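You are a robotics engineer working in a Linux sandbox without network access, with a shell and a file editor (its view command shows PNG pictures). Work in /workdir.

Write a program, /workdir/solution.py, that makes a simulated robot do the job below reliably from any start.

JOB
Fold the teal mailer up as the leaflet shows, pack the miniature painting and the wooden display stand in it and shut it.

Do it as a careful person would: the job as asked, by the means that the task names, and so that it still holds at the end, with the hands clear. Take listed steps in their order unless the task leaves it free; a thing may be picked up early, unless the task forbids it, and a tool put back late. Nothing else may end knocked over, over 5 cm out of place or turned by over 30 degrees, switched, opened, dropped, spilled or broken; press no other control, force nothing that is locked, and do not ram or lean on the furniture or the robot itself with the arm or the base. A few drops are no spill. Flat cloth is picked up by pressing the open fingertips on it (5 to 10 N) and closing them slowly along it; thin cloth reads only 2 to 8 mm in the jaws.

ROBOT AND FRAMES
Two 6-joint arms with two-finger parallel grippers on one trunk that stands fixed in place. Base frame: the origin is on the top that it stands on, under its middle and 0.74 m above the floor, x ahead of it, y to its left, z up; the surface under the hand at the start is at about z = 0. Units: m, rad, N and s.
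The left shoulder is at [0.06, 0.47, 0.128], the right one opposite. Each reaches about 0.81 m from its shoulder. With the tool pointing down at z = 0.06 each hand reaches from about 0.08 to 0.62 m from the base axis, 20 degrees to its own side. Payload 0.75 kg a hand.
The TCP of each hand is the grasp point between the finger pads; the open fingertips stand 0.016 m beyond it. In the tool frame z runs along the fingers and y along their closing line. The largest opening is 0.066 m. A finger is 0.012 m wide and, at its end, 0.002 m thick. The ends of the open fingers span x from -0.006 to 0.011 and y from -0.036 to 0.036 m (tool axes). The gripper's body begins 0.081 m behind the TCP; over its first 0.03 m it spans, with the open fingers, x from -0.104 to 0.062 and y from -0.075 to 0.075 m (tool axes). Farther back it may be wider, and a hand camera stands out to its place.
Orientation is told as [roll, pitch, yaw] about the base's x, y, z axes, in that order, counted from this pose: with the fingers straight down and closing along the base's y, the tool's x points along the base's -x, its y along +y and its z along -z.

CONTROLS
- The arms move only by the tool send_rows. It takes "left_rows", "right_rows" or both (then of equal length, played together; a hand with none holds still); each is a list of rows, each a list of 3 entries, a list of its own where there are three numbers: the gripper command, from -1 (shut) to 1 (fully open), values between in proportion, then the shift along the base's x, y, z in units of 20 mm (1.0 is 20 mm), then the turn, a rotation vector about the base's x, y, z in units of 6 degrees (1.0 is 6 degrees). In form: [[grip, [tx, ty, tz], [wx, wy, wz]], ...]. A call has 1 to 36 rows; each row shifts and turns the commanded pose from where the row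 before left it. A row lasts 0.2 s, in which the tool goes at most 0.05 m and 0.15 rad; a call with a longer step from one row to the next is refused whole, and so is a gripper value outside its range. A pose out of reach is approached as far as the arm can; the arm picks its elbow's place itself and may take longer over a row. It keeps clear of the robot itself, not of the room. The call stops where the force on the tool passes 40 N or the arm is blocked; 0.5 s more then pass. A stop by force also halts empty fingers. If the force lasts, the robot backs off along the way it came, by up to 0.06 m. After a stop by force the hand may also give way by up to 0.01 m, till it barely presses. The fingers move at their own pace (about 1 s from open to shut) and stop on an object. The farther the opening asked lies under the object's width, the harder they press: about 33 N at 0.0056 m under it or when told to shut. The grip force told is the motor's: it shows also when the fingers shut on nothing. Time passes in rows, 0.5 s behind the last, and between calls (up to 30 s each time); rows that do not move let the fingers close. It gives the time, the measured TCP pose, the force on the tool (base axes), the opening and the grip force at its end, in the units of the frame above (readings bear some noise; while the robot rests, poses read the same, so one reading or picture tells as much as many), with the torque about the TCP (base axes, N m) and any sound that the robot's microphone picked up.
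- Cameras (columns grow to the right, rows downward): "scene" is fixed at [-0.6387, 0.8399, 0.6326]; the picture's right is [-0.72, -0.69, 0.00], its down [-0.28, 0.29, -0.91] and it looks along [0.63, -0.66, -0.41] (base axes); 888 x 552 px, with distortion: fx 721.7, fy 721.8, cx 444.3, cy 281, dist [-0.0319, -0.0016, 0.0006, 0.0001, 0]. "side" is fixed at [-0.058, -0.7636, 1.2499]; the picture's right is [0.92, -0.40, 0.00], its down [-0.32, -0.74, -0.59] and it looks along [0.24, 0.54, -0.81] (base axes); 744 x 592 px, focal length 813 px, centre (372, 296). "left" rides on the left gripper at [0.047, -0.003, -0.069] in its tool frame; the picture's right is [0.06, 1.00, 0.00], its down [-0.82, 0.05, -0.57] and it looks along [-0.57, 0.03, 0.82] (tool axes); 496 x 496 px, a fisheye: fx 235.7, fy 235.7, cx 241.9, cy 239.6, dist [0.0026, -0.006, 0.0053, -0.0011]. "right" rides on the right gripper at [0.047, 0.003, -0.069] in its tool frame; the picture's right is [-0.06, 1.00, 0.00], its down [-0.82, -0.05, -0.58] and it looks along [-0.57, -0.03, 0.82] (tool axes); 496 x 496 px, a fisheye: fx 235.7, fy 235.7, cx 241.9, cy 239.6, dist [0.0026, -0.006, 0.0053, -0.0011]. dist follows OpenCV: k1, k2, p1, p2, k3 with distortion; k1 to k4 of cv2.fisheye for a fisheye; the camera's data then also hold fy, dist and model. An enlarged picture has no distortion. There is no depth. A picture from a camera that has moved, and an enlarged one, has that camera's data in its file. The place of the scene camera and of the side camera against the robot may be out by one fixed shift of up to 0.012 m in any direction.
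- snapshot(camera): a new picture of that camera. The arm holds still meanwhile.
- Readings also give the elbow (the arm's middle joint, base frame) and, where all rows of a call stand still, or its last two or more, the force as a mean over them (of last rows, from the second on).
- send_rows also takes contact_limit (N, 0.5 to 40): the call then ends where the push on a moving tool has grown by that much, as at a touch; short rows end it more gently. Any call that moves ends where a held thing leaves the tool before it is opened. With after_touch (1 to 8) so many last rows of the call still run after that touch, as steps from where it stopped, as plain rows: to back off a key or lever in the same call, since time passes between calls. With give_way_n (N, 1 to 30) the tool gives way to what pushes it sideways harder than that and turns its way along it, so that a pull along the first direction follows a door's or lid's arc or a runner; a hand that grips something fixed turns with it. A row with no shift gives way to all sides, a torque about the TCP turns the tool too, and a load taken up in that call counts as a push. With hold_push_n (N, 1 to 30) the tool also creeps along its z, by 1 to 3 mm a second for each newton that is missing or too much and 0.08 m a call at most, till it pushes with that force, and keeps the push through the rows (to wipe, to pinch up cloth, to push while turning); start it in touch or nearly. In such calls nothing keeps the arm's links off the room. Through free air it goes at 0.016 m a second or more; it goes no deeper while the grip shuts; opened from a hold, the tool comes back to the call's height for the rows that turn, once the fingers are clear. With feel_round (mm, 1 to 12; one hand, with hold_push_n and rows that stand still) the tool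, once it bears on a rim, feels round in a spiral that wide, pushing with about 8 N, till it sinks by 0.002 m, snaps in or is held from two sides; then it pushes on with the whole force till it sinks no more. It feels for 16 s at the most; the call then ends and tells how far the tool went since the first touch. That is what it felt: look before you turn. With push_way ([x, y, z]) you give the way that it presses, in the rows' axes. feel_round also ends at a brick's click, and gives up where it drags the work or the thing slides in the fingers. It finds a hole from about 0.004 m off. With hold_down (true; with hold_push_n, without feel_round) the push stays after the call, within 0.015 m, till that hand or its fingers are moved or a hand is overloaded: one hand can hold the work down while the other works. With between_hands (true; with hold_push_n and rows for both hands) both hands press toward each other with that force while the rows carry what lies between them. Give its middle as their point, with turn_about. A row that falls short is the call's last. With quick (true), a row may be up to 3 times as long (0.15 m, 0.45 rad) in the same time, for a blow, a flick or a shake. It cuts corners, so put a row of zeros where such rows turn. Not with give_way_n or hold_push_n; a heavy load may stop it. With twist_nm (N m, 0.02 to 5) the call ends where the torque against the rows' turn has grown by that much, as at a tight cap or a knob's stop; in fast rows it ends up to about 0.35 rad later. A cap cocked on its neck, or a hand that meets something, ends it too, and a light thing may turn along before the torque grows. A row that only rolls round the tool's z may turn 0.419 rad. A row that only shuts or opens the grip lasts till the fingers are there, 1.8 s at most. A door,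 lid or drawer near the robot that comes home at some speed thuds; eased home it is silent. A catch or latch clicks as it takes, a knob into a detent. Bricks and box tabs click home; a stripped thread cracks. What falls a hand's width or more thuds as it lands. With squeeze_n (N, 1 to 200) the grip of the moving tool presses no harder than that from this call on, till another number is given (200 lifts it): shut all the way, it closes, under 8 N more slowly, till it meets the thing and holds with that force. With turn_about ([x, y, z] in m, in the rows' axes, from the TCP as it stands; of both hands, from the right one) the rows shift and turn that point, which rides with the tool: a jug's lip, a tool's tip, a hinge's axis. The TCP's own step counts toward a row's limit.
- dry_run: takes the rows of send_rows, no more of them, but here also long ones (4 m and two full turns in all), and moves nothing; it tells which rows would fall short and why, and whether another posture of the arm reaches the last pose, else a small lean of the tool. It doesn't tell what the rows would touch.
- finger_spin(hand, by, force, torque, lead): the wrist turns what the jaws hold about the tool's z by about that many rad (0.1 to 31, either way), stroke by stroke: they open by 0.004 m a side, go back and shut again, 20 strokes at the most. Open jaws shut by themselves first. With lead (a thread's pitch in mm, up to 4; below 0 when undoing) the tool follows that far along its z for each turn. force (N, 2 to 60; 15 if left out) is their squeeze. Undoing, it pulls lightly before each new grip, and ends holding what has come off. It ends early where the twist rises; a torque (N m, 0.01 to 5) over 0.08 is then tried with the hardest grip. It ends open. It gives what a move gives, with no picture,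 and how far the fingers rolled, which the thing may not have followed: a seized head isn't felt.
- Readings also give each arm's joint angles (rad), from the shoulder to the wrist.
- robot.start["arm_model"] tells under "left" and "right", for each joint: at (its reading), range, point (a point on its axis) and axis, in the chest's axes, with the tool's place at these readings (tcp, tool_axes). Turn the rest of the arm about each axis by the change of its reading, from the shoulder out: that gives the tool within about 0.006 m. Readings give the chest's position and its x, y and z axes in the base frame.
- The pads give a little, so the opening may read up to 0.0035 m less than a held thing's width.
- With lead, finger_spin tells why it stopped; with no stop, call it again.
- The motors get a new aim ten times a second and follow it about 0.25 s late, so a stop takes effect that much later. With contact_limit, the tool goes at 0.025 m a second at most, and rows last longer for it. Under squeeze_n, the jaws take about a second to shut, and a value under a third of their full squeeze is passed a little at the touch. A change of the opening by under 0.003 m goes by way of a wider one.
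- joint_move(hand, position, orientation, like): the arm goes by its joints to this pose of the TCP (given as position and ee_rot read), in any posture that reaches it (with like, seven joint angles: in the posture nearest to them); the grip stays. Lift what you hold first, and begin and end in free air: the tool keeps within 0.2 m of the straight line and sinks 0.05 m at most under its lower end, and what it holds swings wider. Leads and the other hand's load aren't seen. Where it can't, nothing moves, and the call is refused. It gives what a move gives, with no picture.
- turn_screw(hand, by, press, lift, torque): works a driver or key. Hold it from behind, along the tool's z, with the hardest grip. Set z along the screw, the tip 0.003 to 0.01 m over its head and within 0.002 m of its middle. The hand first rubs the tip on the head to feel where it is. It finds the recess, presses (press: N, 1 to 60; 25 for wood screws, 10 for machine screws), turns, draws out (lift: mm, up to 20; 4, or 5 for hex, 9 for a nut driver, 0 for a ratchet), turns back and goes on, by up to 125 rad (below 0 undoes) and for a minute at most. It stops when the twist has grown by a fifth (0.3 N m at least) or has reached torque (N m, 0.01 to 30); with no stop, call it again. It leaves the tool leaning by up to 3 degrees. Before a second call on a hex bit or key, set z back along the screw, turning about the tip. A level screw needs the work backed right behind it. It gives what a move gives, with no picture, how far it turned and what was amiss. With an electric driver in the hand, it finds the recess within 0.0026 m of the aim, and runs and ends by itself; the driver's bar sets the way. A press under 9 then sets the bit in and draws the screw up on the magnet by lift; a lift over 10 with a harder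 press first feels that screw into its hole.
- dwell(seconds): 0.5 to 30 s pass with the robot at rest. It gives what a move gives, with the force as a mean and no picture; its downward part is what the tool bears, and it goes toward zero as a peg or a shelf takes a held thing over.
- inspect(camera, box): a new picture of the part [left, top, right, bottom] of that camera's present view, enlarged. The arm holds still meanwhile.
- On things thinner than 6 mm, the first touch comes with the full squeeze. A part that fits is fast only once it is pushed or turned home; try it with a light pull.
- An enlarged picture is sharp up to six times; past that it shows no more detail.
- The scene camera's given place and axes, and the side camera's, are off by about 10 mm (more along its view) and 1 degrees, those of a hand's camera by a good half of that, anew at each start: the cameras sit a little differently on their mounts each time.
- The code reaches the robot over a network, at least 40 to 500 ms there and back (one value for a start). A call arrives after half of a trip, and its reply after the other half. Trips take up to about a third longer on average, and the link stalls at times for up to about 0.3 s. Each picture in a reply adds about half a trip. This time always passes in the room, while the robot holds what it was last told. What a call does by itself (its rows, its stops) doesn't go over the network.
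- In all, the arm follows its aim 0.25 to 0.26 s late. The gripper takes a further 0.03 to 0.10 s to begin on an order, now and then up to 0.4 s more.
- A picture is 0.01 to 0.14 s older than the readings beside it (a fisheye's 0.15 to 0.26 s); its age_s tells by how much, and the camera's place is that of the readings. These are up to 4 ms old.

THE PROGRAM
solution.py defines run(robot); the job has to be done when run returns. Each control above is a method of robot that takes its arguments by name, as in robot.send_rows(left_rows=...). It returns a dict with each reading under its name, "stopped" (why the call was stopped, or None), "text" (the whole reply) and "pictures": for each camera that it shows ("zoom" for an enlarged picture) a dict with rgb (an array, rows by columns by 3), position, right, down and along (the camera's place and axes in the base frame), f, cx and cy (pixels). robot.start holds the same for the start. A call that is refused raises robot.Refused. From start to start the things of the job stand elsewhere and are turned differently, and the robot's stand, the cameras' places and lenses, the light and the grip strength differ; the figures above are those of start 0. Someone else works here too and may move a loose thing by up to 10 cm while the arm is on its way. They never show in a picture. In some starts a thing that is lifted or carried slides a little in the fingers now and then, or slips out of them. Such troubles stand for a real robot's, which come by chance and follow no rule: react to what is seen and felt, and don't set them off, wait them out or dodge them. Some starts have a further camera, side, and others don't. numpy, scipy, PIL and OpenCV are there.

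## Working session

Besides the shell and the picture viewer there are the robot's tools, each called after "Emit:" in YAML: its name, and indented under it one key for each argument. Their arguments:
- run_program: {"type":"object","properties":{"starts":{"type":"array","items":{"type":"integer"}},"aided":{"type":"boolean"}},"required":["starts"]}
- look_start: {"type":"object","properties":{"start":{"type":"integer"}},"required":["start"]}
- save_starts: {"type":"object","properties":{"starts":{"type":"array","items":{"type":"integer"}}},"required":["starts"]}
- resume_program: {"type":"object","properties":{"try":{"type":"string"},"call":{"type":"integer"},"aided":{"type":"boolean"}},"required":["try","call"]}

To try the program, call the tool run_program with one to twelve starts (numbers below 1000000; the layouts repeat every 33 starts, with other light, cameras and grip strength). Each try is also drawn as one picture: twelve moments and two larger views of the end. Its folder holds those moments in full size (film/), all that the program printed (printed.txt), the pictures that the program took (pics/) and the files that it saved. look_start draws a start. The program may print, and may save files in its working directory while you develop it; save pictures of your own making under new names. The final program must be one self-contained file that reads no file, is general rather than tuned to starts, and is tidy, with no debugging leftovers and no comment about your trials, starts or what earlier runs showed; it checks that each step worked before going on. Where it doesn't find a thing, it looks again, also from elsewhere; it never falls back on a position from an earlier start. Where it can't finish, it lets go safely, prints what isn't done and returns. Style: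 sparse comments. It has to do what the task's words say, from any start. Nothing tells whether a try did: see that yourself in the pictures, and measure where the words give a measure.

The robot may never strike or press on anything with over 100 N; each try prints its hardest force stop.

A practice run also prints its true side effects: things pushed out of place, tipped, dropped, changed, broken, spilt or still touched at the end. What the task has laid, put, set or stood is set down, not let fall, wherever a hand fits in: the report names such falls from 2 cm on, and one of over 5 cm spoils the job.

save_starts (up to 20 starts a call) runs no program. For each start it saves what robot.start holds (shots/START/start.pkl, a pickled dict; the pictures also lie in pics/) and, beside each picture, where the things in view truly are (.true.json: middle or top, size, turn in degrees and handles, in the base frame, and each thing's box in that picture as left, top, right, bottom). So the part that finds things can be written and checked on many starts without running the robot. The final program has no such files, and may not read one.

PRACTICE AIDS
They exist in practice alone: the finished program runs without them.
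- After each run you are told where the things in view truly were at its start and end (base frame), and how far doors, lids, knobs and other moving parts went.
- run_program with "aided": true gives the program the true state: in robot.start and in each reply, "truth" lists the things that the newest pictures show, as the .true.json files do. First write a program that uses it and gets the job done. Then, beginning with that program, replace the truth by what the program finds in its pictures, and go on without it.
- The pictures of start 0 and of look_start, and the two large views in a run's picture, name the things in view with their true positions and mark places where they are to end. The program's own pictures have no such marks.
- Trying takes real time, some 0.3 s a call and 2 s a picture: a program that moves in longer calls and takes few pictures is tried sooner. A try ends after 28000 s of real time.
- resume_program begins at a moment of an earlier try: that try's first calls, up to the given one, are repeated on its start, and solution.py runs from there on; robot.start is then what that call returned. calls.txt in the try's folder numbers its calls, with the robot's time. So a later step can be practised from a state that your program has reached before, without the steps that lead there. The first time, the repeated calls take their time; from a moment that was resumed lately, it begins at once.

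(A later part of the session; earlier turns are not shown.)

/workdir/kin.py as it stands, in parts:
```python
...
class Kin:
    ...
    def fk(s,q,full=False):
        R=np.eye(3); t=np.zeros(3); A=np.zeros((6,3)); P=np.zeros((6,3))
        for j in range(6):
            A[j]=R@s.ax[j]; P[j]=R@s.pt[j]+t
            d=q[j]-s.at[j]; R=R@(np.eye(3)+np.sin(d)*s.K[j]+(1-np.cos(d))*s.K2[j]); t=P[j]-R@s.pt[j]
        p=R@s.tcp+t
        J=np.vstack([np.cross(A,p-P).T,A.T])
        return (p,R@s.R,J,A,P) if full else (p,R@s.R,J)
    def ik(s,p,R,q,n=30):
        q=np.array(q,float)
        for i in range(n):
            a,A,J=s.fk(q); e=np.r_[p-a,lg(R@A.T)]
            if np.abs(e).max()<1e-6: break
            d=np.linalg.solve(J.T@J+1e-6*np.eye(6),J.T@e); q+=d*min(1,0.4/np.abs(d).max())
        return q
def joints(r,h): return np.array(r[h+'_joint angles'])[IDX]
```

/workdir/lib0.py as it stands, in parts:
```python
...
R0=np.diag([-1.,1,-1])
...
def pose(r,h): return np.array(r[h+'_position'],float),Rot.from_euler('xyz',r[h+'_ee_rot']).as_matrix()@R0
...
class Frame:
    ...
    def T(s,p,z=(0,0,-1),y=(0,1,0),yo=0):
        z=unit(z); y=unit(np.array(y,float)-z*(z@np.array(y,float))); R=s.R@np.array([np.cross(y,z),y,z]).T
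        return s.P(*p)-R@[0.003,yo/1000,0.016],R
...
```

View /workdir/pics/m.png

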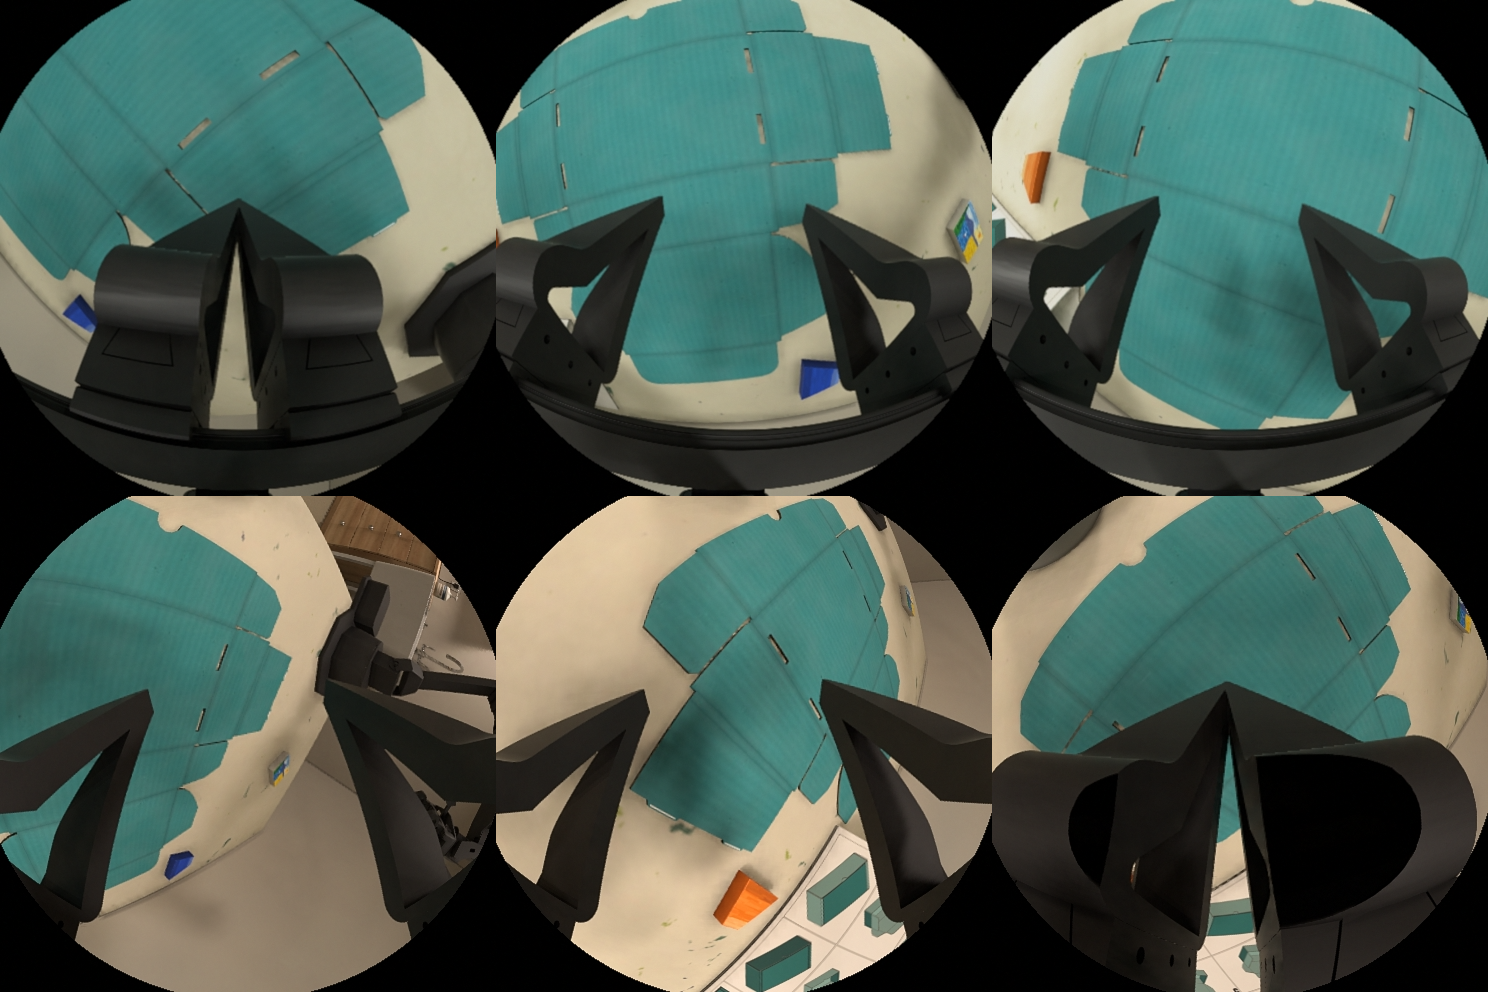

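```bash
cd /workdir; cat > vis.py <<'EOF'
import cv2
import numpy as np
from scipy.ndimage import map_coordinates
from scipy.spatial.transform import Rotation

UP = np.array([0., 0, 1])


def rv(v):
    return Rotation.from_rotvec(v).as_matrix()


def lg(R):
    return Rotation.from_matrix(R).as_rotvec()


def unit(v):
    v = np.asarray(v, float)
    return v / np.linalg.norm(v)


def sn(d):
    return np.sin(np.radians(d))


def cs(d):
    return np.cos(np.radians(d))


def rz(d):
    return rv(UP * np.radians(d))


def die_line():
    """name: (parent, hinge point, way away from the hinge, outline) in mm; u runs to the lid, v to the left."""
    def both(half):
        return half + [(u, -v) for u, v in half[::-1]]

    def ends(half):
        return half + [(-u, v) for u, v in half[::-1]]
    notch = [(-130 + 10 * sn(a), 10 * cs(a)) for a in (0, 25, 50, 75)]
    corner = [(293.5 + 22 * sn(a), 70.5 + 22 * cs(a)) for a in (0, 22.5, 45, 67.5, 90)]
    slots = [(66.5, 108.3), (-66.5, 108.3)]
    P = {'base': (None, (0, 0), (1, 0), both(slots)),
         'front': ('base', (-66.5, 0), (-1, 0), both([(-66.5, 105), (-130, 105)] + notch)),
         'back': ('base', (66.5, 0), (1, 0), both([(66.5, 105), (129.5, 105)])),
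         'lid': ('back', (129.5, 0), (1, 0), both([(129.5, 97), (259.1, 97)])),
         'tuck': ('lid', (259.1, 0), (1, 0), both([(259.1, 92.5)] + corner))}
    ear = [(69, 105), (69, 163), (72.6, 168), (111, 168), (124.2, 143.5), (126.5, 105)]
    wing = [(131.7, 97), (133, 105), (137, 114), (145.2, 124), (158, 133.9), (171, 141.8), (187, 151),
            (233.3, 151), (252, 97)]
    for s in (1, -1):
        side = {'frontear': ('front', 105, [(-u, v) for u, v in ear]), 'backear': ('back', 105, ear),
                'wing': ('lid', 97, wing), 'outer': ('base', 108.3, ends([(67.5, 108.3), (67.5, 171.3)])),
                'top': (('outer', s), 171.3, ends([(63.5, 171.3), (63.5, 178)])),
                'inner': (('top', s), 178, ends([(63.5, 178), (60.5, 240)]))}
        for name, (parent, v0, outline) in side.items():
            P[name, s] = (parent, (0, s * v0), (0, s), [(u, s * v) for u, v in outline])
    return P


PANELS = die_line()
SLOTS = [[(a * 21, b * 100), (a * 48.5, b * 100), (a * 48.5, b * 104.5), (a * 21, b * 104.5)]
         for a in (1, -1) for b in (1, -1)]
HALF = 1.5


def inside(poly, pts):
    a = np.asarray(poly, float)
    b = np.roll(a, -1, 0)
    x, y = pts[:, :1], pts[:, 1:2]
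    cross = (a[:, 1] > y) != (b[:, 1] > y)
    at = a[:, 0] + (y - a[:, 1]) * (b[:, 0] - a[:, 0]) / (b[:, 1] - a[:, 1] + 1e-12)
    return (cross & (x < at)).sum(1) % 2 == 1


def cut_edges():
    """Points on each panel's cut edges, with the direction that leads off the panel."""
    out = {}
    for name, (parent, _, _, outline) in PANELS.items():
        joined = [P[3] for n, P in PANELS.items() if n == parent or P[0] == name]
        pts, off = [], []
        for loop in [outline] + (SLOTS if name == 'base' else []):
            for a, b in zip(np.array(loop, float), np.roll(loop, -1, 0)):
                L = np.linalg.norm(b - a)
                if L < 3.9:
                    continue
                n = max(1, int(L / 4))
                p = a + (b - a) * ((np.arange(n) + 0.5) / n)[:, None]
                d = np.array([b[1] - a[1], a[0] - b[0]]) / L
                if inside(loop, p[:1] + 0.2 * d)[0] == (loop is outline):
                    d = -d
                free = ~np.any([inside(j, p + 0.3 * d) for j in joined], 0)
                pts += list(p[free])
                off += [d] * free.sum()
        out[name] = (np.c_[pts, np.full(len(pts), HALF)], np.c_[off, np.zeros(len(off))])
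    return out


EDGES = cut_edges()


def fold(angles):
    """Each panel's placement (R, t) and its hinge (point, axis) in the mailer's frame."""
    out = {}
    for name, (parent, at, way, _) in PANELS.items():
        R, t = out[parent][:2] if parent else (np.eye(3), np.zeros(3))
        at, axis = np.array([*at, HALF]), np.cross([*way, 0], UP)
        Q = R @ rv(axis * np.radians(angles.get(name, 0)))
        out[name] = (Q, R @ at + t - Q @ at, R @ at + t, R @ axis)
    return out


def chain(name):
    return [name] + chain(PANELS[name][0]) if name else []


class View:
    def __init__(self, pic):
        self.pic = pic
        self.R = Rotation.from_matrix(np.array([pic['right'], pic['down'], pic['along']]).T).as_matrix()
        self.p = 1000 * np.array(pic['position'], float)
        self.f = np.array([pic['f'], pic.get('fy', pic['f'])])
        self.c = np.array([pic['cx'], pic['cy']])
        self.k = np.zeros(5) if pic.get('dist') is None else np.array(pic['dist'], float)
        self.fisheye = pic.get('model') == 'fisheye'
        self.rgb = cv2.GaussianBlur(pic['rgb'].astype(np.float32), (0, 0), 0.6)
        r, g, b = np.moveaxis(self.rgb, 2, 0)
        self.light = self.rgb.max(2)
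        self.teal = np.minimum(g, b) - r
        self.card = (self.teal > 0.2 * self.light + 3) & (b < 1.5 * g)
        dark = ((self.light < 75) & ~self.card).astype(np.uint8)
        self.robot = cv2.dilate(cv2.morphologyEx(dark, cv2.MORPH_OPEN, np.ones((9, 9))), np.ones((7, 7))) > 0

    def project(self, X):
        k = self.k
        if self.fisheye:
            r = np.hypot(X[:, 0], X[:, 1]) + 1e-9
            th = np.arctan2(r, X[:, 2])
            xy = X[:, :2] * (th * np.polyval([*k[3::-1], 1], th ** 2) / r)[:, None]
        else:
            xy = X[:, :2] / np.maximum(X[:, 2:], 1)
            xy = xy * np.polyval([k[1], k[0], 1], np.minimum((xy ** 2).sum(1), 2))[:, None]
        return xy * self.f + self.c

    def rays(self, px):
        xy = (np.asarray(px, float) - self.c) / self.f
        d = np.linalg.norm(xy, axis=1) + 1e-9
        r = d.copy()
        for _ in range(6):
            r = d / np.polyval([*self.k[(3 if self.fisheye else 1)::-1], 1], r ** 2)
        th = r if self.fisheye else np.arctan(r)
        return np.c_[xy * (np.sin(th) / d)[:, None], np.cos(th)]

    def sample(self, image, px):
        return map_coordinates(image, [px[..., 1], px[..., 0]], order=1, mode='constant', output=np.float32)


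def hits(placed, eye, X):
    """For the sight lines from the eye through X: where (as a share of the way) each meets each panel."""
    out = np.full((len(placed), len(X)), np.inf)
    for i, (name, (R, t, _, _)) in enumerate(placed.items()):
        e, x = (eye - t) @ R, (X - t) @ R
        s = (HALF + HALF * np.sign(e[2] - HALF) - e[2]) / (x[:, 2] - e[2] + 1e-9)
        hit = (s > 0) & inside(PANELS[name][3], (e + (x - e) * s[:, None])[:, :2])
        out[i, hit] = s[hit]
    return out


def visible_edges(view, R, p, placed):
    """The cut edges that the camera (R, p in the mailer's frame) should see as the end of a teal face."""
    flat, X, off, owner, faces = [], [], [], [], []
    for i, (name, (Q, t, _, _)) in enumerate(placed.items()):
        pts, d = EDGES[name]
        e = (p - t) @ Q
        q = pts + UP * HALF * np.sign(e[2] - HALF)
        sight = (e - q) / np.linalg.norm(e - q, axis=1)[:, None]
        keep = np.abs(sight[:, 2]) > 0.15
        flat += [q[keep]]
        X += [q[keep] @ Q.T + t]
        off += [d[keep] @ Q.T]
        faces += [(sight * d).sum(1)[keep]]
        owner += [i] * keep.sum()
    flat, X, off, faces, owner = *map(np.concatenate, (flat, X, off, faces)), np.array(owner)
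    dist = np.linalg.norm(X - p, axis=1)
    inner, outer = hits(placed, p, X - 2 * off), hits(placed, p, X + 3 * off)
    inner[owner, np.arange(len(X))] = outer[owner, np.arange(len(X))] = np.inf
    keep = (np.minimum(inner.min(0), outer.min(0)) > 1 - 1 / dist) & (((X - p) @ R)[:, 2] > 0.3 * dist)
    keep &= np.isinf(outer.min(0)) | (faces * 3 * view.f[0] / dist > 1.2)
    along = np.cross(np.array([Q[:, 2] for Q, *_ in placed.values()])[owner], off)
    return flat[keep], owner[keep], off[keep], along[keep]


def find_edges(view, px, normal, reach):
    """Along each normal: how far off the teal face ends, and whether such an end was found."""
    s = np.arange(-reach - 3, reach + 3.1, 0.5)
    at = px[:, None] + normal[:, None] * s[:, None]
    teal, light = view.sample(view.teal, at), view.sample(view.light, at)
    drop = teal[:, :-4] - teal[:, 4:]
    before = slice(0, -4)
    good = (teal[:, before] > 0.18 * light[:, before] + 2) & (drop > 0.22 * teal[:, before] + 3)
    good &= view.sample(view.robot, at)[:, 2:-2] == 0
    good[:, 1:-1] &= (drop[:, 1:-1] >= drop[:, :-2]) & (drop[:, 1:-1] >= drop[:, 2:])
    good[:, [0, -1]] = False
    s = s[2:-2]
    j = np.clip(np.where(good, np.minimum(drop, 25) / (1 + (2 * s / reach) ** 2), 0).argmax(1), 1, len(s) - 2)
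    i = np.arange(len(px))
    a, b, c = drop[i, j - 1], drop[i, j], drop[i, j + 1]
    return s[j] + 0.25 * np.clip((a - c) / np.minimum(a - 2 * b + c, -1e-6), -1, 1), good[i, j]


def fit(view, R, p, angles, spread, shift=6., turn=3., reaches=(24, 16, 10, 6, 4, 3), dbg=None):
    """Fits the camera's pose in the mailer's frame and the hinges named in spread to one picture."""
    names, free = list(PANELS), list(spread)
    moves = np.array([[h in chain(n) for h in free] for n in names], float).reshape(len(names), -1)
    prior = np.diag(1 / np.r_[[shift] * 3, [np.radians(turn)] * 3, np.radians(list(spread.values()))] ** 2)
    x, angles = np.zeros(6 + len(free)), dict(angles)

    def edge_points():
        return np.einsum('nij,nj->ni', np.array([P[0] for P in placed.values()])[owner], flat) + \
            np.array([P[1] for P in placed.values()])[owner]
    placed = fold(angles)
    for reach in reaches:
        flat, owner, off, along = visible_edges(view, R, p, placed)
        X = edge_points()
        px = view.project((X - p) @ R)
        tangent = view.project((X + along - p) @ R) - px
        normal = tangent[:, ::-1] * [1, -1] / (np.linalg.norm(tangent, axis=1)[:, None] + 1e-9)
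        normal *= np.sign(((view.project((X + off - p) @ R) - px) * normal).sum(1))[:, None]
        shown = (view.sample(view.robot, px) == 0) & (view.sample(view.light, px) > 0)
        d, found = find_edges(view, px, normal, reach)
        target, found = (px * normal).sum(1) + d, found & shown
        for _ in range(4):
            X = edge_points()
            C = (X - p) @ R
            now = view.project(C)
            miss = target - (now * normal).sum(1)
            G = np.stack([((view.project(C + 0.1 * e) - now) * normal).sum(1) / 0.1 for e in np.eye(3)], 1) @ R.T
            J = np.c_[-G, np.cross(G, X - p), moves[owner] * np.array(
                [(np.cross(placed[h][3], X - placed[h][2]) * G).sum(1) for h in free]).reshape(len(free), len(X)).T]
            scale = max(0.6, reach / 5)
            w = found / (1 + (miss / scale) ** 2) / (2.5 * scale) ** 2
            H = J.T @ (J * w[:, None]) + prior
            step = np.linalg.solve(H, J.T @ (w * miss) - prior @ x)
            x += step
            R, p = rv(step[3:6]) @ R, p + step[:3]
            for h, a in zip(free, step[6:]):
                angles[h] = angles.get(h, 0) + np.degrees(a)
            placed = fold(angles)
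    match = found & (np.abs(miss) < 1.2)
    if dbg is not None:
        dbg.update(px=now, match=match, shown=shown, found=found, miss=miss, flat=flat, owner=owner, normal=normal, G=G, off=off)
    cov = np.linalg.inv(H)
    return dict(R=R, p=p, angles=angles, matched=match.sum(), shown=shown.sum(), cov=cov,
                sigma=dict(zip(free, np.degrees(np.sqrt(np.diag(cov)[6:])))))
EOF
cat > t1.py <<'EOF'
from vis import *
import pickle,json,time,sys
from lib0 import pose,R0
np.set_printoptions(precision=1,suppress=True,linewidth=200)
def draw(v,d):
    im=cv2.resize(v.pic['rgb'][...,::-1],None,fx=2,fy=2).copy()
    for q,m,s in zip(d['px'],d['match'],d['shown']):
        if s: cv2.circle(im,tuple(map(int,np.round(q*2+0.5))),1,(0,255,0) if m else (0,0,255),-1)
    return im
if __name__=='__main__':
  out={}; ims=[]; res=[]
  for st in (23,2,31):
    s,L=pickle.load(open(f'runs/009_start{st}/cal.pkl','rb'))
    m=[t for t in s['truth'] if t['name']=='teal mailer'][0]
    c=np.array([*m['centre'][:2],0])*1000; M=rz(m['yaw']+90)
    t0=time.time(); o=[]
    for i,(h,cmd,r,pic) in enumerate(L):
        v=View(pic); d={}
        f=fit(v,M.T@v.R,M.T@(v.p-c),{}, {},dbg=d,reaches=(30,24,16,10,6,4,3))
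        o.append((h,r,v.R,v.p,M@f['R'],M@f['p']+c,f['matched'],f['shown'],f['cov'],d))
        if st==23 and i in (0,5,40,47): ims.append(draw(v,d))
    print(st,(time.time()-t0)/len(L),[f"{a[6]}/{a[7]}" for a in o][::3], 'min frac',min(a[6]/a[7] for a in o))
    out[st]=(s,o)
  pickle.dump(out,open('calfit.pkl','wb'))
  cv2.imwrite('pics/m.png',cv2.resize(np.vstack([np.hstack(ims[:2]),np.hstack(ims[2:])]),None,fx=0.7,fy=0.7,interpolation=cv2.INTER_AREA))
EOF
python3 t1.py
```

```text
23 0.2544366551770104 ['161/180', '293/330', '157/181', '346/369', '215/279', '307/341', '240/251', '361/404', '294/323', '254/272', '230/243', '338/357', '99/182', '132/272', '90/232', '151/347', '84/147', '108/242', '72/126', '93/230', '101/236', '164/403', '46/131', '98/207'] min frac 0.33638443935926776
2 0.2584931618637509 ['120/146', '221/312', '98/116', '260/359', '165/198', '214/256', '146/193', '235/291', '175/224', '188/222', '141/181', '237/298', '79/201', '78/245', '100/316', '99/337', '57/189', '79/218', '68/158', '65/184', '100/319', '139/413', '63/233', '80/224'] min frac 0.2703862660944206
31 0.24582306875122917 ['66/149', '122/296', '88/176', '170/384', '98/242', '145/337', '107/217', '154/350', '111/228', '127/278', '74/166', '171/338', '261/295', '249/302', '242/284', '303/338', '189/193', '155/172', '172/183', '192/235', '283/311', '301/349', '197/219', '208/214'] min frac 0.3383084577114428
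```

View /workdir/pics/m.png

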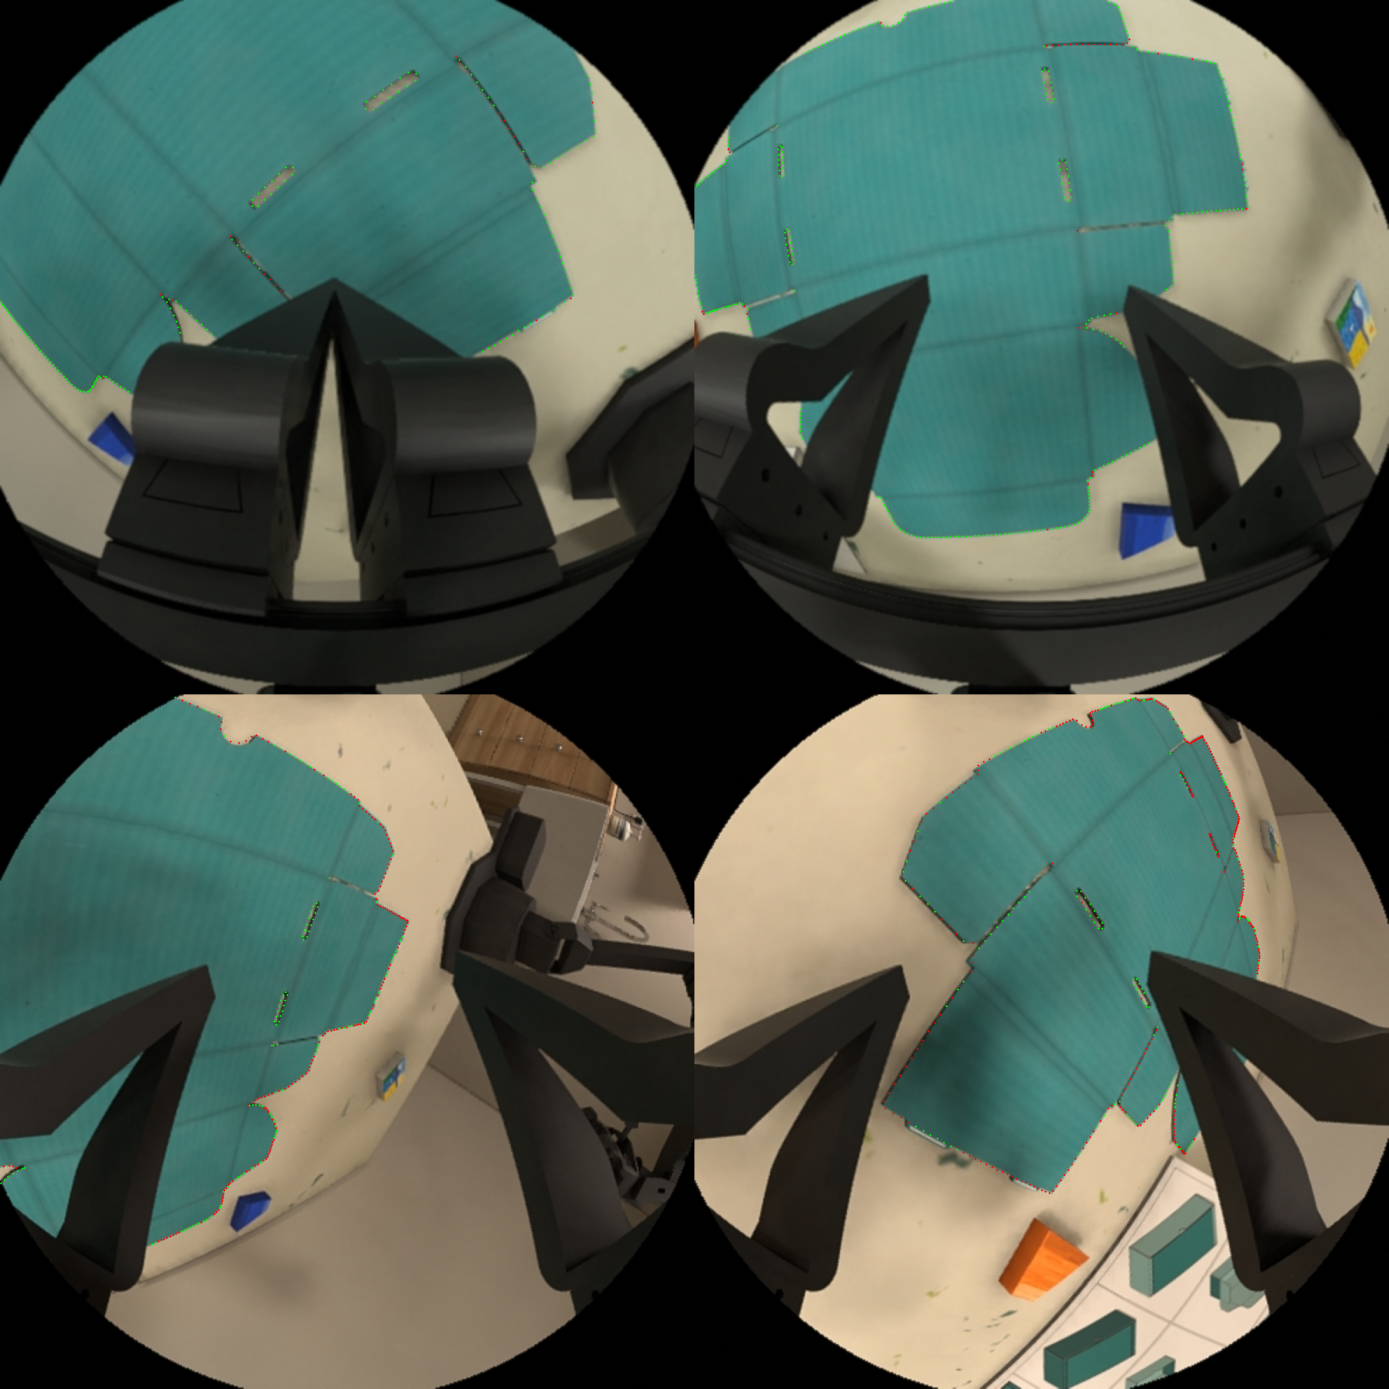

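```bash
cd /workdir; cat > t2.py <<'EOF'
from vis import *
import pickle
np.set_printoptions(precision=1,suppress=True,linewidth=200)
out=pickle.load(open('calfit.pkl','rb'))
for st,(s,o) in out.items():
  for h in ('left','right'):
    D=[a[9] for a in o if a[0]==h]
    miss=np.concatenate([d['miss'][d['found']] for d in D]); px=np.concatenate([d['px'][d['found']] for d in D]); n=np.concatenate([d['normal'][d['found']] for d in D])
    pic=s['pictures'][h]; rel=px-[pic['cx'],pic['cy']]; r=np.linalg.norm(rel,axis=1)
    print(st,h,round(pic['f']),np.round(pic['dist'],4).tolist(),'found',len(miss)/sum(d['shown'].sum() for d in D),'pct',np.percentile(miss,[10,25,50,75,90]))
s,L=pickle.load(open('runs/009_start23/cal.pkl','rb'))
a=L[47][3]['rgb'][240:330,125:215]; b=L[0][3]['rgb'][30:120,340:430]
cv2.imwrite('pics/m.png',cv2.resize(np.hstack([a,b])[...,::-1],None,fx=6,fy=6,interpolation=cv2.INTER_NEAREST))
print(L[47][3]['rgb'][260,140:160].T)
EOF
python3 t2.py
```

```text
Traceback (most recent call last):
  File "/workdir/t2.py", line 9, in <module>
    pic=s['pictures'][h]; rel=px-[pic['cx'],pic['cy']]; r=np.linalg.norm(rel,axis=1)
        ~^^^^^^^^^^^^
KeyError: 'pictures'
```

View /workdir/pics/m.png

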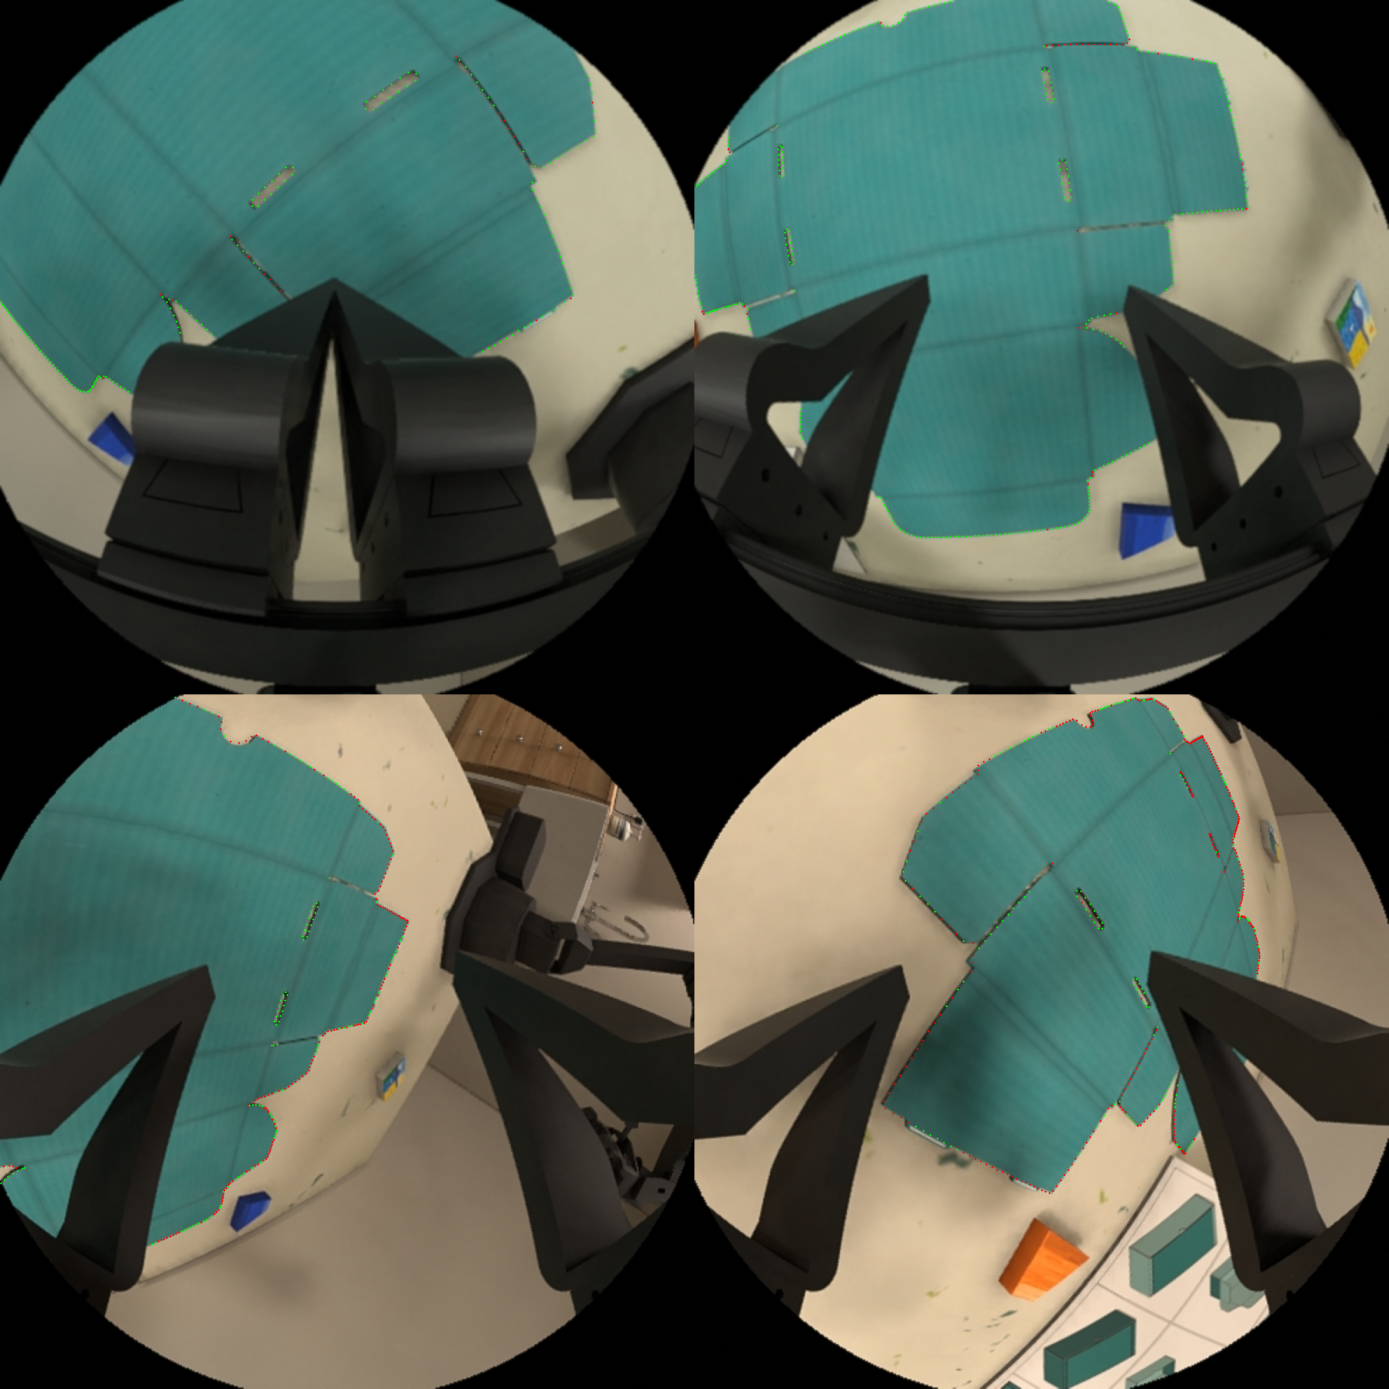

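```bash
cd /workdir; sed -i "s/pic=s\['pictures'\]\[h\]/pic=[l[3] for l in pickle.load(open(f'runs\/009_start{st}\/cal.pkl','rb'))[1] if l[0]==h][0]/" t2.py; python3 t2.py
```

```text
23 left 236 [0.0026, -0.006, 0.0053, -0.0011] found 0.9437769421260204 pct [-0.6 -0.3 -0.1  0.1  0.4]
23 right 236 [0.0026, -0.006, 0.0053, -0.0011] found 0.49143213210094505 pct [-0.7 -0.3 -0.   0.1  0.4]
2 left 236 [0.0026, -0.006, 0.0053, -0.0011] found 0.82263942573164 pct [-0.6 -0.3 -0.   0.1  0.3]
2 right 236 [0.0026, -0.006, 0.0053, -0.0011] found 0.3879978757302177 pct [-0.8 -0.4 -0.1  0.1  0.4]
31 left 236 [0.0026, -0.006, 0.0053, -0.0011] found 0.49856987868626096 pct [-0.8 -0.4 -0.1  0.1  0.4]
31 right 236 [0.0026, -0.006, 0.0053, -0.0011] found 0.9453278366705928 pct [-0.5 -0.2 -0.   0.1  0.5]
[[121 119 119 117 115 111 109 104 102 101 102 101  83  46  42  42  39  35  34  33]
 [107 105 105 103 100  96  94  90  89  89  89  89  73  42  46  57  62  62  62  60]
 [ 85  83  83  82  79  76  74  70  70  70  70  71  57  28  35  47  54  55  56  54]]
```

```bash
cd /workdir; python3 - <<'EOF'
s=open('vis.py').read()
s=s.replace("""        self.teal = np.minimum(g, b) - r
        self.card = (self.teal > 0.2 * self.light + 3) & (b < 1.5 * g)
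""","""        pale = (self.rgb.min(2) > 0.62 * self.light) & (self.light > 90) & (g < 1.25 * r)
        self.white = np.median(self.rgb[pale] / g[pale, None], 0) if pale.sum() > 500 else np.ones(3)
        self.teal = g - r / self.white[0]
        self.card = (self.teal > 0.25 * self.light + 3) & (b < 1.7 * g * self.white[2])
""")
s=s.replace("""    before = slice(0, -4)
    good = (teal[:, before] > 0.18 * light[:, before] + 2) & (drop > 0.22 * teal[:, before] + 3)
""","""    face = np.roll(teal > 0.25 * light + 3, 1, 1)[:, :-4]
    good = face & (drop > 0.2 * teal[:, :-4] + 2)
""")
open('vis.py','w').write(s)
EOF
python3 t1.py | cut -c1-250; python3 t2.py | head -6
cat > t3.py <<'EOF'
from vis import *
import pickle
from lib0 import pose
from kin import Kin,joints
np.set_printoptions(precision=1,suppress=True,linewidth=200)
out=pickle.load(open('calfit.pkl','rb'))
for st,(s,o) in out.items():
  for h in ('left','right'):
    E=[]
    for a in o:
      if a[0]!=h: continue
      p,R=pose(a[1],h); p=p*1000; tip=p+R@[3,0,16]
      D=a[4]@a[2].T; tt=a[5]+D@(tip-a[3])
      G=np.c_[np.eye(3),-np.cross(np.eye(3),(tip-a[3]))]
      E.append(np.r_[tt-tip,np.degrees(lg(D)),R.T@(tt-tip),R.T@np.degrees(lg(D)),np.sqrt(np.diag(a[8]))[:3]])
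    E=np.array(E); print(st,h,'base mean',E.mean(0)[:6],'sd',E.std(0)[:6],'| tool mean',E.mean(0)[6:12],'sd',E.std(0)[6:12],'sig',E.mean(0)[12:])
EOF
python3 t3.py
```

```text
23 0.23290053341123793 ['157/180', '304/333', '166/187', '365/370', '225/279', '313/342', '247/251', '386/407', '313/324', '267/271', '240/244', '345/360', '149/184', '245/273', '213/235', '326/348', '147/149', '235/245', '125/125', '205/230', '220/2
2 0.2316336068842146 ['146/157', '273/311', '114/138', '339/361', '196/199', '243/258', '182/194', '293/295', '202/223', '217/221', '170/182', '288/301', '188/200', '226/248', '294/319', '318/341', '176/181', '205/220', '159/160', '168/186', '260/317
31 0.23707333207130432 ['137/148', '262/296', '149/182', '377/385', '200/244', '276/338', '202/217', '330/351', '193/229', '272/278', '164/168', '317/339', '274/296', '258/304', '253/285', '314/339', '190/195', '159/172', '173/183', '204/241', '287/3
23 left 236 [0.0026, -0.006, 0.0053, -0.0011] found 0.9792580409356725 pct [-0.7 -0.3 -0.1  0.1  0.4]
23 right 236 [0.0026, -0.006, 0.0053, -0.0011] found 0.986151302190988 pct [-0.5 -0.3 -0.1  0.1  0.4]
2 left 236 [0.0026, -0.006, 0.0053, -0.0011] found 0.9808429118773946 pct [-0.6 -0.3 -0.1  0.1  0.3]
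2 right 236 [0.0026, -0.006, 0.0053, -0.0011] found 0.9760067646126203 pct [-0.5 -0.3 -0.1  0.1  0.4]
31 left 236 [0.0026, -0.006, 0.0053, -0.0011] found 0.9621510027526543 pct [-0.7 -0.3 -0.1  0.1  0.4]
31 right 236 [0.0026, -0.006, 0.0053, -0.0011] found 0.973987874046548 pct [-0.5 -0.3 -0.1  0.1  0.4]
23 left base mean [-5.1  5.  11.7 -0.6  1.2  1.5] sd [3.  3.9 2.2 0.3 0.4 0.4] | tool mean [  5.8   2.3 -13.1   0.3   0.6  -1.6] sd [1.6 1.6 1.  0.7 0.8 0.5] sig [0.6 0.5 0.4]
23 right base mean [ 5.3  7.2 -0.5  1.9  0.1  1.4] sd [3.2 3.9 2.9 0.6 1.  0.9] | tool mean [-5.5  6.9  2.9 -1.5  0.6 -1.5] sd [4.6 2.3 1.  0.7 1.5 0.5] sig [0.5 0.6 0.5]
2 left base mean [ 1.6 -2.9 -2.5 -1.   1.9  0.6] sd [4.  4.5 3.4 1.1 1.  1.2] | tool mean [-3.3 -3.2  3.5  0.4  0.8 -0.6] sd [3.6 3.9 2.1 1.8 1.6 1.3] sig [0.5 0.6 0.4]
2 right base mean [-9.9 10.   6.2  4.4  0.  -3.2] sd [6.5 6.1 4.1 1.9 1.1 1.6] | tool mean [10.   8.5 -5.6 -3.6 -0.4  3.3] sd [8.8 6.5 2.8 1.7 3.1 0.9] sig [0.5 0.6 0.5]
31 left base mean [ 0.5 -3.5 -0.5 -1.   0.3  0.9] sd [1.2 1.2 1.  0.3 0.2 0.2] | tool mean [-0.7 -3.2  1.6  0.9  0.3 -0.9] sd [1.4 1.  0.7 0.2 0.5 0.1] sig [0.5 0.5 0.4]
31 right base mean [-6.9  4.7  7.6 -1.  -4.9  4.8] sd [3.8 6.2 3.1 0.9 0.6 0.7] | tool mean [ 8.3  5.2 -7.3  0.  -2.8 -6. ] sd [4.  3.8 2.8 1.7 1.3 1.1] sig [0.5 0.6 0.5]
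```

```bash
cd /workdir; cat > t4.py <<'EOF'
from vis import *
import pickle
from lib0 import pose
from kin import Kin,joints
np.set_printoptions(precision=1,suppress=True,linewidth=200)
out=pickle.load(open('calfit.pkl','rb'))
def twist(ax,pt,p): return np.r_[np.cross(ax,p-pt),ax]
for st,(s,o) in out.items():
  for h in ('left','right'):
    K=Kin(s,h); Y=[];cols={k:[] for k in ('mount','joint','base','grav','dir','mrot','tool')}; W=[]; q0=joints(s,h)
    for a in o:
      if a[0]!=h: continue
      p,R=pose(a[1],h); p=p*1000; tip=p+R@[3,0,16]; q=K.ik(p/1000,R,joints(a[1],h)); _,_,_,A,P=K.fk(q,True); P=P*1000
      D=a[4]@a[2].T; tt=a[5]+D@(tip-a[3]); Y.append(np.r_[tt-tip,lg(D)])
      cols['mount'].append([np.r_[R[:,i],0,0,0] for i in range(3)]+[twist(R[:,i],a[3],tip)*np.radians(1) for i in range(3)])
      J=np.array([twist(A[j],P[j],tip) for j in range(6)])*np.radians(1)
      cols['joint'].append(J)
      cols['base'].append([np.r_[np.eye(3)[i],0,0,0] for i in range(3)]+[twist(np.eye(3)[i],P[0],tip)*np.radians(1) for i in (0,1)])
      ms=[(0.8,(P[1]+P[2])/2,1),(0.8,(P[2]+P[4])/2,3),(0.4,P[4],4),(0.8,(P[4]+tip)/2,5)]
      tau=np.array([sum(m*np.cross(c-P[j],-UP)@A[j] for m,c,k in ms if k>=j) for j in range(6)])*0.0098
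      cols['grav'].append(J[1:5]*tau[1:5,None]); cols['dir'].append(J*np.sign(q-q0)[:,None]); q0=q
    Y=np.array(Y); w=np.r_[1,1,1,[150]*3]
    print(st,h)
    for use in (['mount','joint'],['mount','joint','base'],['mount','joint','grav'],['mount','joint','grav','dir'],['mount','joint','base','grav','dir']):
      X=np.concatenate([np.array(cols[k]) for k in use],1).transpose(0,2,1)
      A=(X*w[:,None]).reshape(-1,X.shape[2]); x=np.linalg.solve(A.T@A+0.02*np.eye(A.shape[1]),A.T@(Y*w).ravel())
      r=Y-X@x; print('  ',''.join(k[0] for k in use),r.std(0)[:3],np.degrees(r.std(0)[3:])*10,x if len(use)==4 else '')
EOF
python3 t4.py
```

```text
23 left
   mj [0.7 1.4 0.9] [2.9 3.1 3.5] 
   mjb [0.6 1.4 0.9] [2.9 3.  3.4] 
   mjg [0.7 1.4 0.9] [2.9 2.9 3.7] 
   mjgd [0.7 1.2 0.8] [2.9 2.8 3.4] [  5.7   1.6 -10.   -0.3   0.1   0.7  -0.6  -1.2   0.6   1.5  -0.1   1.    0.1   0.    0.5   0.    0.   -0.1  -0.1  -0.1  -0.1  -0.1]
   mjbgd [0.6 1.2 0.8] [2.7 2.6 3.3] 
23 right
   mj [0.9 0.7 0.7] [2.5 2.  2.4] 
   mjb [0.6 0.7 0.6] [2.3 2.  2.4] 
   mjg [0.8 0.7 0.7] [2.6 2.  2.4] 
   mjgd [0.7 0.7 0.7] [2.2 2.1 2.1] [-7.7  1.2  5.   0.2  0.4 -1.1  0.1 -0.6  0.1  1.4 -1.9 -1.1 -0.   0.1 -0.3 -0.1 -0.  -0.  -0.  -0.2 -0.1 -0.1]
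   mjbgd [0.5 0.7 0.6] [1.9 2.1 2.1] 
2 left
   mj [0.8 1.5 1.1] [2.7 2.7 3.6] 
   mjb [0.6 1.4 0.8] [2.6 2.6 3.5] 
   mjg [0.7 1.4 0.9] [2.9 2.7 3.5] 
   mjgd [0.7 1.4 0.9] [3.  2.6 3.3] [-2.6 -2.   5.6 -0.8 -1.   3.3 -1.4 -0.7  0.4  4.2 -0.3  0.5  0.   0.1 -0.1 -0.   0.  -0.  -0.1 -0.1 -0.  -0.1]
   mjbgd [0.6 1.3 0.8] [2.6 2.3 3.2] 
2 right
   mj [1.9 2.9 1.4] [5.2 7.3 8.7] 
   mjb [1.8 2.7 1.5] [5.  6.5 8.4] 
   mjg [1.9 2.7 1.4] [5.4 5.7 8.5] 
   mjgd [1.7 2.6 1.3] [4.9 6.2 7.1] [ 4.2  0.2 -1.4 -0.4 -0.4  0.6  0.9 -1.9 -0.1  1.7 -4.9  2.6  0.   0.5  1.1  0.8 -0.1 -0.  -0.  -0.3 -0.2 -0.4]
   mjbgd [1.5 2.5 1.3] [4.3 5.9 6.9] 
31 left
   mj [0.9 0.8 0.5] [1.2 1.4 1.3] 
   mjb [0.4 0.5 0.4] [0.9 1.  1.1] 
   mjg [0.8 0.8 0.4] [1.3 1.4 1.4] 
   mjgd [0.8 0.7 0.4] [1.3 1.3 1.4] [-1.5 -1.   3.7  0.3  0.4  0.2  0.  -0.7  1.   0.3 -0.6  1.   0.  -0.2  0.1  0.4  0.  -0.   0.  -0.   0.1  0. ]
   mjbgd [0.4 0.4 0.3] [0.9 1.  1.2] 
31 right
   mj [0.4 0.6 0.5] [1.7 1.4 0.9] 
   mjb [0.3 0.5 0.5] [1.3 1.  1. ] 
   mjg [0.4 0.6 0.5] [1.7 1.3 1.1] 
   mjgd [0.4 0.6 0.4] [1.6 1.3 1. ] [  8.6   0.  -10.7  -0.2  -1.2  -2.8   1.5   1.   -0.6  -3.6  -0.8   0.   -0.    0.   -0.4  -0.2  -0.   -0.   -0.    0.    0.    0. ]
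   mjbgd [0.3 0.5 0.5] [1.2 0.9 1.1] 
```

```bash
cd /workdir; python3 - <<'EOF'
s=open('t4.py').read()
s=s.replace("'mrot','tool'","'sign','tool'").replace("cols['grav'].append","cols['sign'].append(J[3:]*np.tanh(np.r_[tau[3:5],np.cross(R[:,0]*-10,-UP)@A[5]*0.0098][:,None]/0.02)); cols['grav'].append")
s=s.replace("for use in (['mount','joint'],['mount','joint','base'],['mount','joint','grav'],['mount','joint','grav','dir'],['mount','joint','base','grav','dir']):","for use in (['mount','joint','base'],['mount','joint','base','sign'],):")
s=s.replace("x if len(use)==4 else '')","x if len(use)==4 else '')\n    if st==2 and h=='right' or st==23 and h=='left': print(np.c_[r[:,:3],np.degrees(r[:,3:])].T)")
open('t4b.py','w').write(s)
EOF
python3 t4b.py
```

```text
23 left
   mjb [0.6 1.4 0.9] [2.9 3.  3.4] 
   mjbs [0.6 1.4 0.9] [2.9 3.  3.5] [  5.7   1.4 -10.4  -0.3   0.1   0.9  -0.8  -0.2   0.2   1.3  -0.2   1.1  -2.8   1.    0.7  -0.2   0.2   0.1   0.   -0.1]
[[-0.3 -1.4 -0.2  0.7 -0.2  0.3 -0.2 -0.5 -0.1  0.1  1.4 -0.1  0.4  0.6 -0.3  0.  -0.   0.8  0.4 -0.7 -1.2  0.2  0.   0.2  0.5 -0.1 -0.3 -0.8  1.3 -0.3 -0.8  0.3 -0.2 -0.   0.   0.3]
 [ 0.6  3.3 -0.8  1.5 -0.7  0.5 -1.7  1.6  0.1 -0.5 -0.7  0.7 -2.3  0.3  0.3 -0.6  2.2 -0.9 -0.5 -0.9 -1.7 -1.9  0.8 -1.2 -1.5  2.4 -0.8  0.6 -2.   0.5  2.8 -0.9  0.1  0.8  1.1 -0.6]
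 [ 1.5  0.1  0.7 -0.8  0.1  0.8  0.7 -0.9 -0.4 -0.   0.9 -0.8  0.4 -1.   0.5  1.6 -0.7  0.2  0.5 -1.1 -1.8 -1.2  0.5  0.6  0.5 -1.9 -0.7 -0.   0.7 -0.4  0.4 -0.4 -0.9 -0.2  2.   0.7]
 [ 0.2  0.8 -0.1 -0.3 -0.3 -0.2  0.  -0.2 -0.2  0.1  0.6  0.   0.4 -0.2  0.  -0.7 -0.1  0.3 -0.  -0.1 -0.2 -0.6  0.1  0.  -0.1  0.7 -0.1 -0.2 -0.1 -0.1 -0.1 -0.1 -0.1 -0.1 -0.2  0.1]
 [-0.3  0.3 -0.1 -0.5  0.1  0.3  0.6 -0.4  0.   0.3 -0.1  0.2 -0.2  1.   0.   0.1  0.   0.1  0.3 -0.5 -0.4  0.   0.   0.1  0.1 -0.6 -0.2 -0.2  0.1  0.1 -0.1 -0.1 -0.2  0.   0.3  0.1]
 [-0.3  0.1  0.  -0.2  0.2 -0.1  0.1 -0.2 -0.  -0.1 -0.4 -0.  -0.9  0.5  0.1  0.5  0.   0.  -0.3  0.8  0.7 -0.6  0.   0.1  0.4 -0.2  0.2 -0.4  0.1 -0.   0.7 -0.3 -0.3  0.3 -0.   0. ]]
23 right
   mjb [0.6 0.7 0.6] [2.3 2.  2.4] 
   mjbs [0.6 0.7 0.6] [2.3 2.  2.4] [-7.2  0.9  5.2  0.2  0.2 -1.7  0.3 -0.9  0.4  1.4 -1.9 -0.2  1.9 -1.4 -0.1 -0.2  0.3 -0.  -0.  -0.1]
2 left
   mjb [0.6 1.4 0.8] [2.6 2.6 3.5] 
   mjbs [0.5 1.4 0.8] [2.6 2.6 3.4] [-2.8 -2.2  5.8 -0.7 -0.8  3.4 -1.4  0.2  0.5  4.6 -0.4  0.6 -0.2  2.3  1.5  0.  -0.5  0.   0.  -0.2]
2 right
   mjb [1.8 2.7 1.5] [5.  6.5 8.4] 
   mjbs [1.8 2.6 1.5] [5.  6.  8.4] [ 3.2  0.1 -4.1 -0.4  0.1  0.7  0.1 -0.8  1.1  1.7 -4.5  2.  -7.5  1.1 -2.8  0.2 -0.4  0.1  0.3 -0.2]
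[[-1.   1.7  0.1  0.7  0.9  0.7  0.1 -1.5 -0.6  2.3 -1.5 -0.9 -5.  -0.1  0.2  1.9 -5.3  0.4  0.2 -0.5 -0.2  3.3 -2.6  0.   2.8 -2.7  1.2  1.7  0.2  0.9  0.7 -1.2  1.  -0.1  0.3  1.7]
 [-3.6  0.1 -0.8 -1.7 -2.   1.1 -0.1  0.4  0.9 -0.2  8.1 -0.9 -5.5  2.8  1.2 -1.   0.9  0.4 -1.2  0.9 -3.2 -1.8 -1.9  0.1  0.4  0.2  0.7  1.6 -3.   0.1  3.  -3.2 -0.4  2.4  6.7 -1.4]
 [ 2.2 -1.5  0.3  1.8 -2.4 -0.8  0.8 -1.6  0.4  0.4  2.5  0.3  0.5  4.5 -0.3 -0.4 -1.4 -0.4 -3.  -0.8 -0.2  1.4 -1.  -0.3 -0.9 -2.7 -0.4  2.3 -1.5 -0.4  0.   0.1 -0.5  0.1  0.8  2.1]
 [ 0.4  0.1 -0.2 -0.5  0.1  0.4  0.8  0.2  0.2  0.5 -0.8 -0.   1.1  0.9 -0.4 -0.9  0.3  0.3 -0.2  0.4 -0.6 -0.3 -0.3  0.6  0.5  0.7  0.3 -0.3  1.3  0.3 -0.2  0.2  0.2  0.5 -0.6  0.2]
 [ 0.  -0.4 -0.   0.1 -0.9 -0.4  0.2  0.3 -0.1 -1.2 -1.2  0.4  0.7 -0.1  0.2 -0.7  1.6 -0.   1.  -0.   0.2 -0.  -0.9 -0.3 -0.8  0.7 -0.2 -1.2  0.4  0.2  0.2  0.5  0.1 -0.1  0.2  0. ]
 [-0.5  1.3  0.2  1.  -1.1 -0.7  1.1 -0.9 -0.   0.1  2.5 -0.3 -0.7 -0.6 -0.2  1.3 -0.  -0.2 -0.2  0.7 -0.1 -1.2  0.  -0.4  0.9 -0.9 -0.2 -0.1  0.5 -0.1 -1.8  0.5 -0.  -1.3  0.8 -0.1]]
31 left
   mjb [0.4 0.5 0.4] [0.9 1.  1.1] 
   mjbs [0.4 0.5 0.4] [0.9 0.9 1.1] [-2.2 -1.6  2.5  0.3  0.4 -0.3 -0.5 -0.2 -0.  -0.1 -0.5  0.1 -5.4 -1.5 -0.7 -0.3  0.3 -0.   0.   0. ]
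31 right
   mjb [0.3 0.5 0.5] [1.3 1.  1. ] 
   mjbs [0.3 0.5 0.5] [1.2 0.9 1. ] [  8.7   0.2 -10.4  -0.3  -1.1  -2.1   1.6   0.3  -0.2  -3.3  -0.8  -0.5   2.1   1.3   0.1  -0.3  -0.2  -0.   -0.   -0.1]
```

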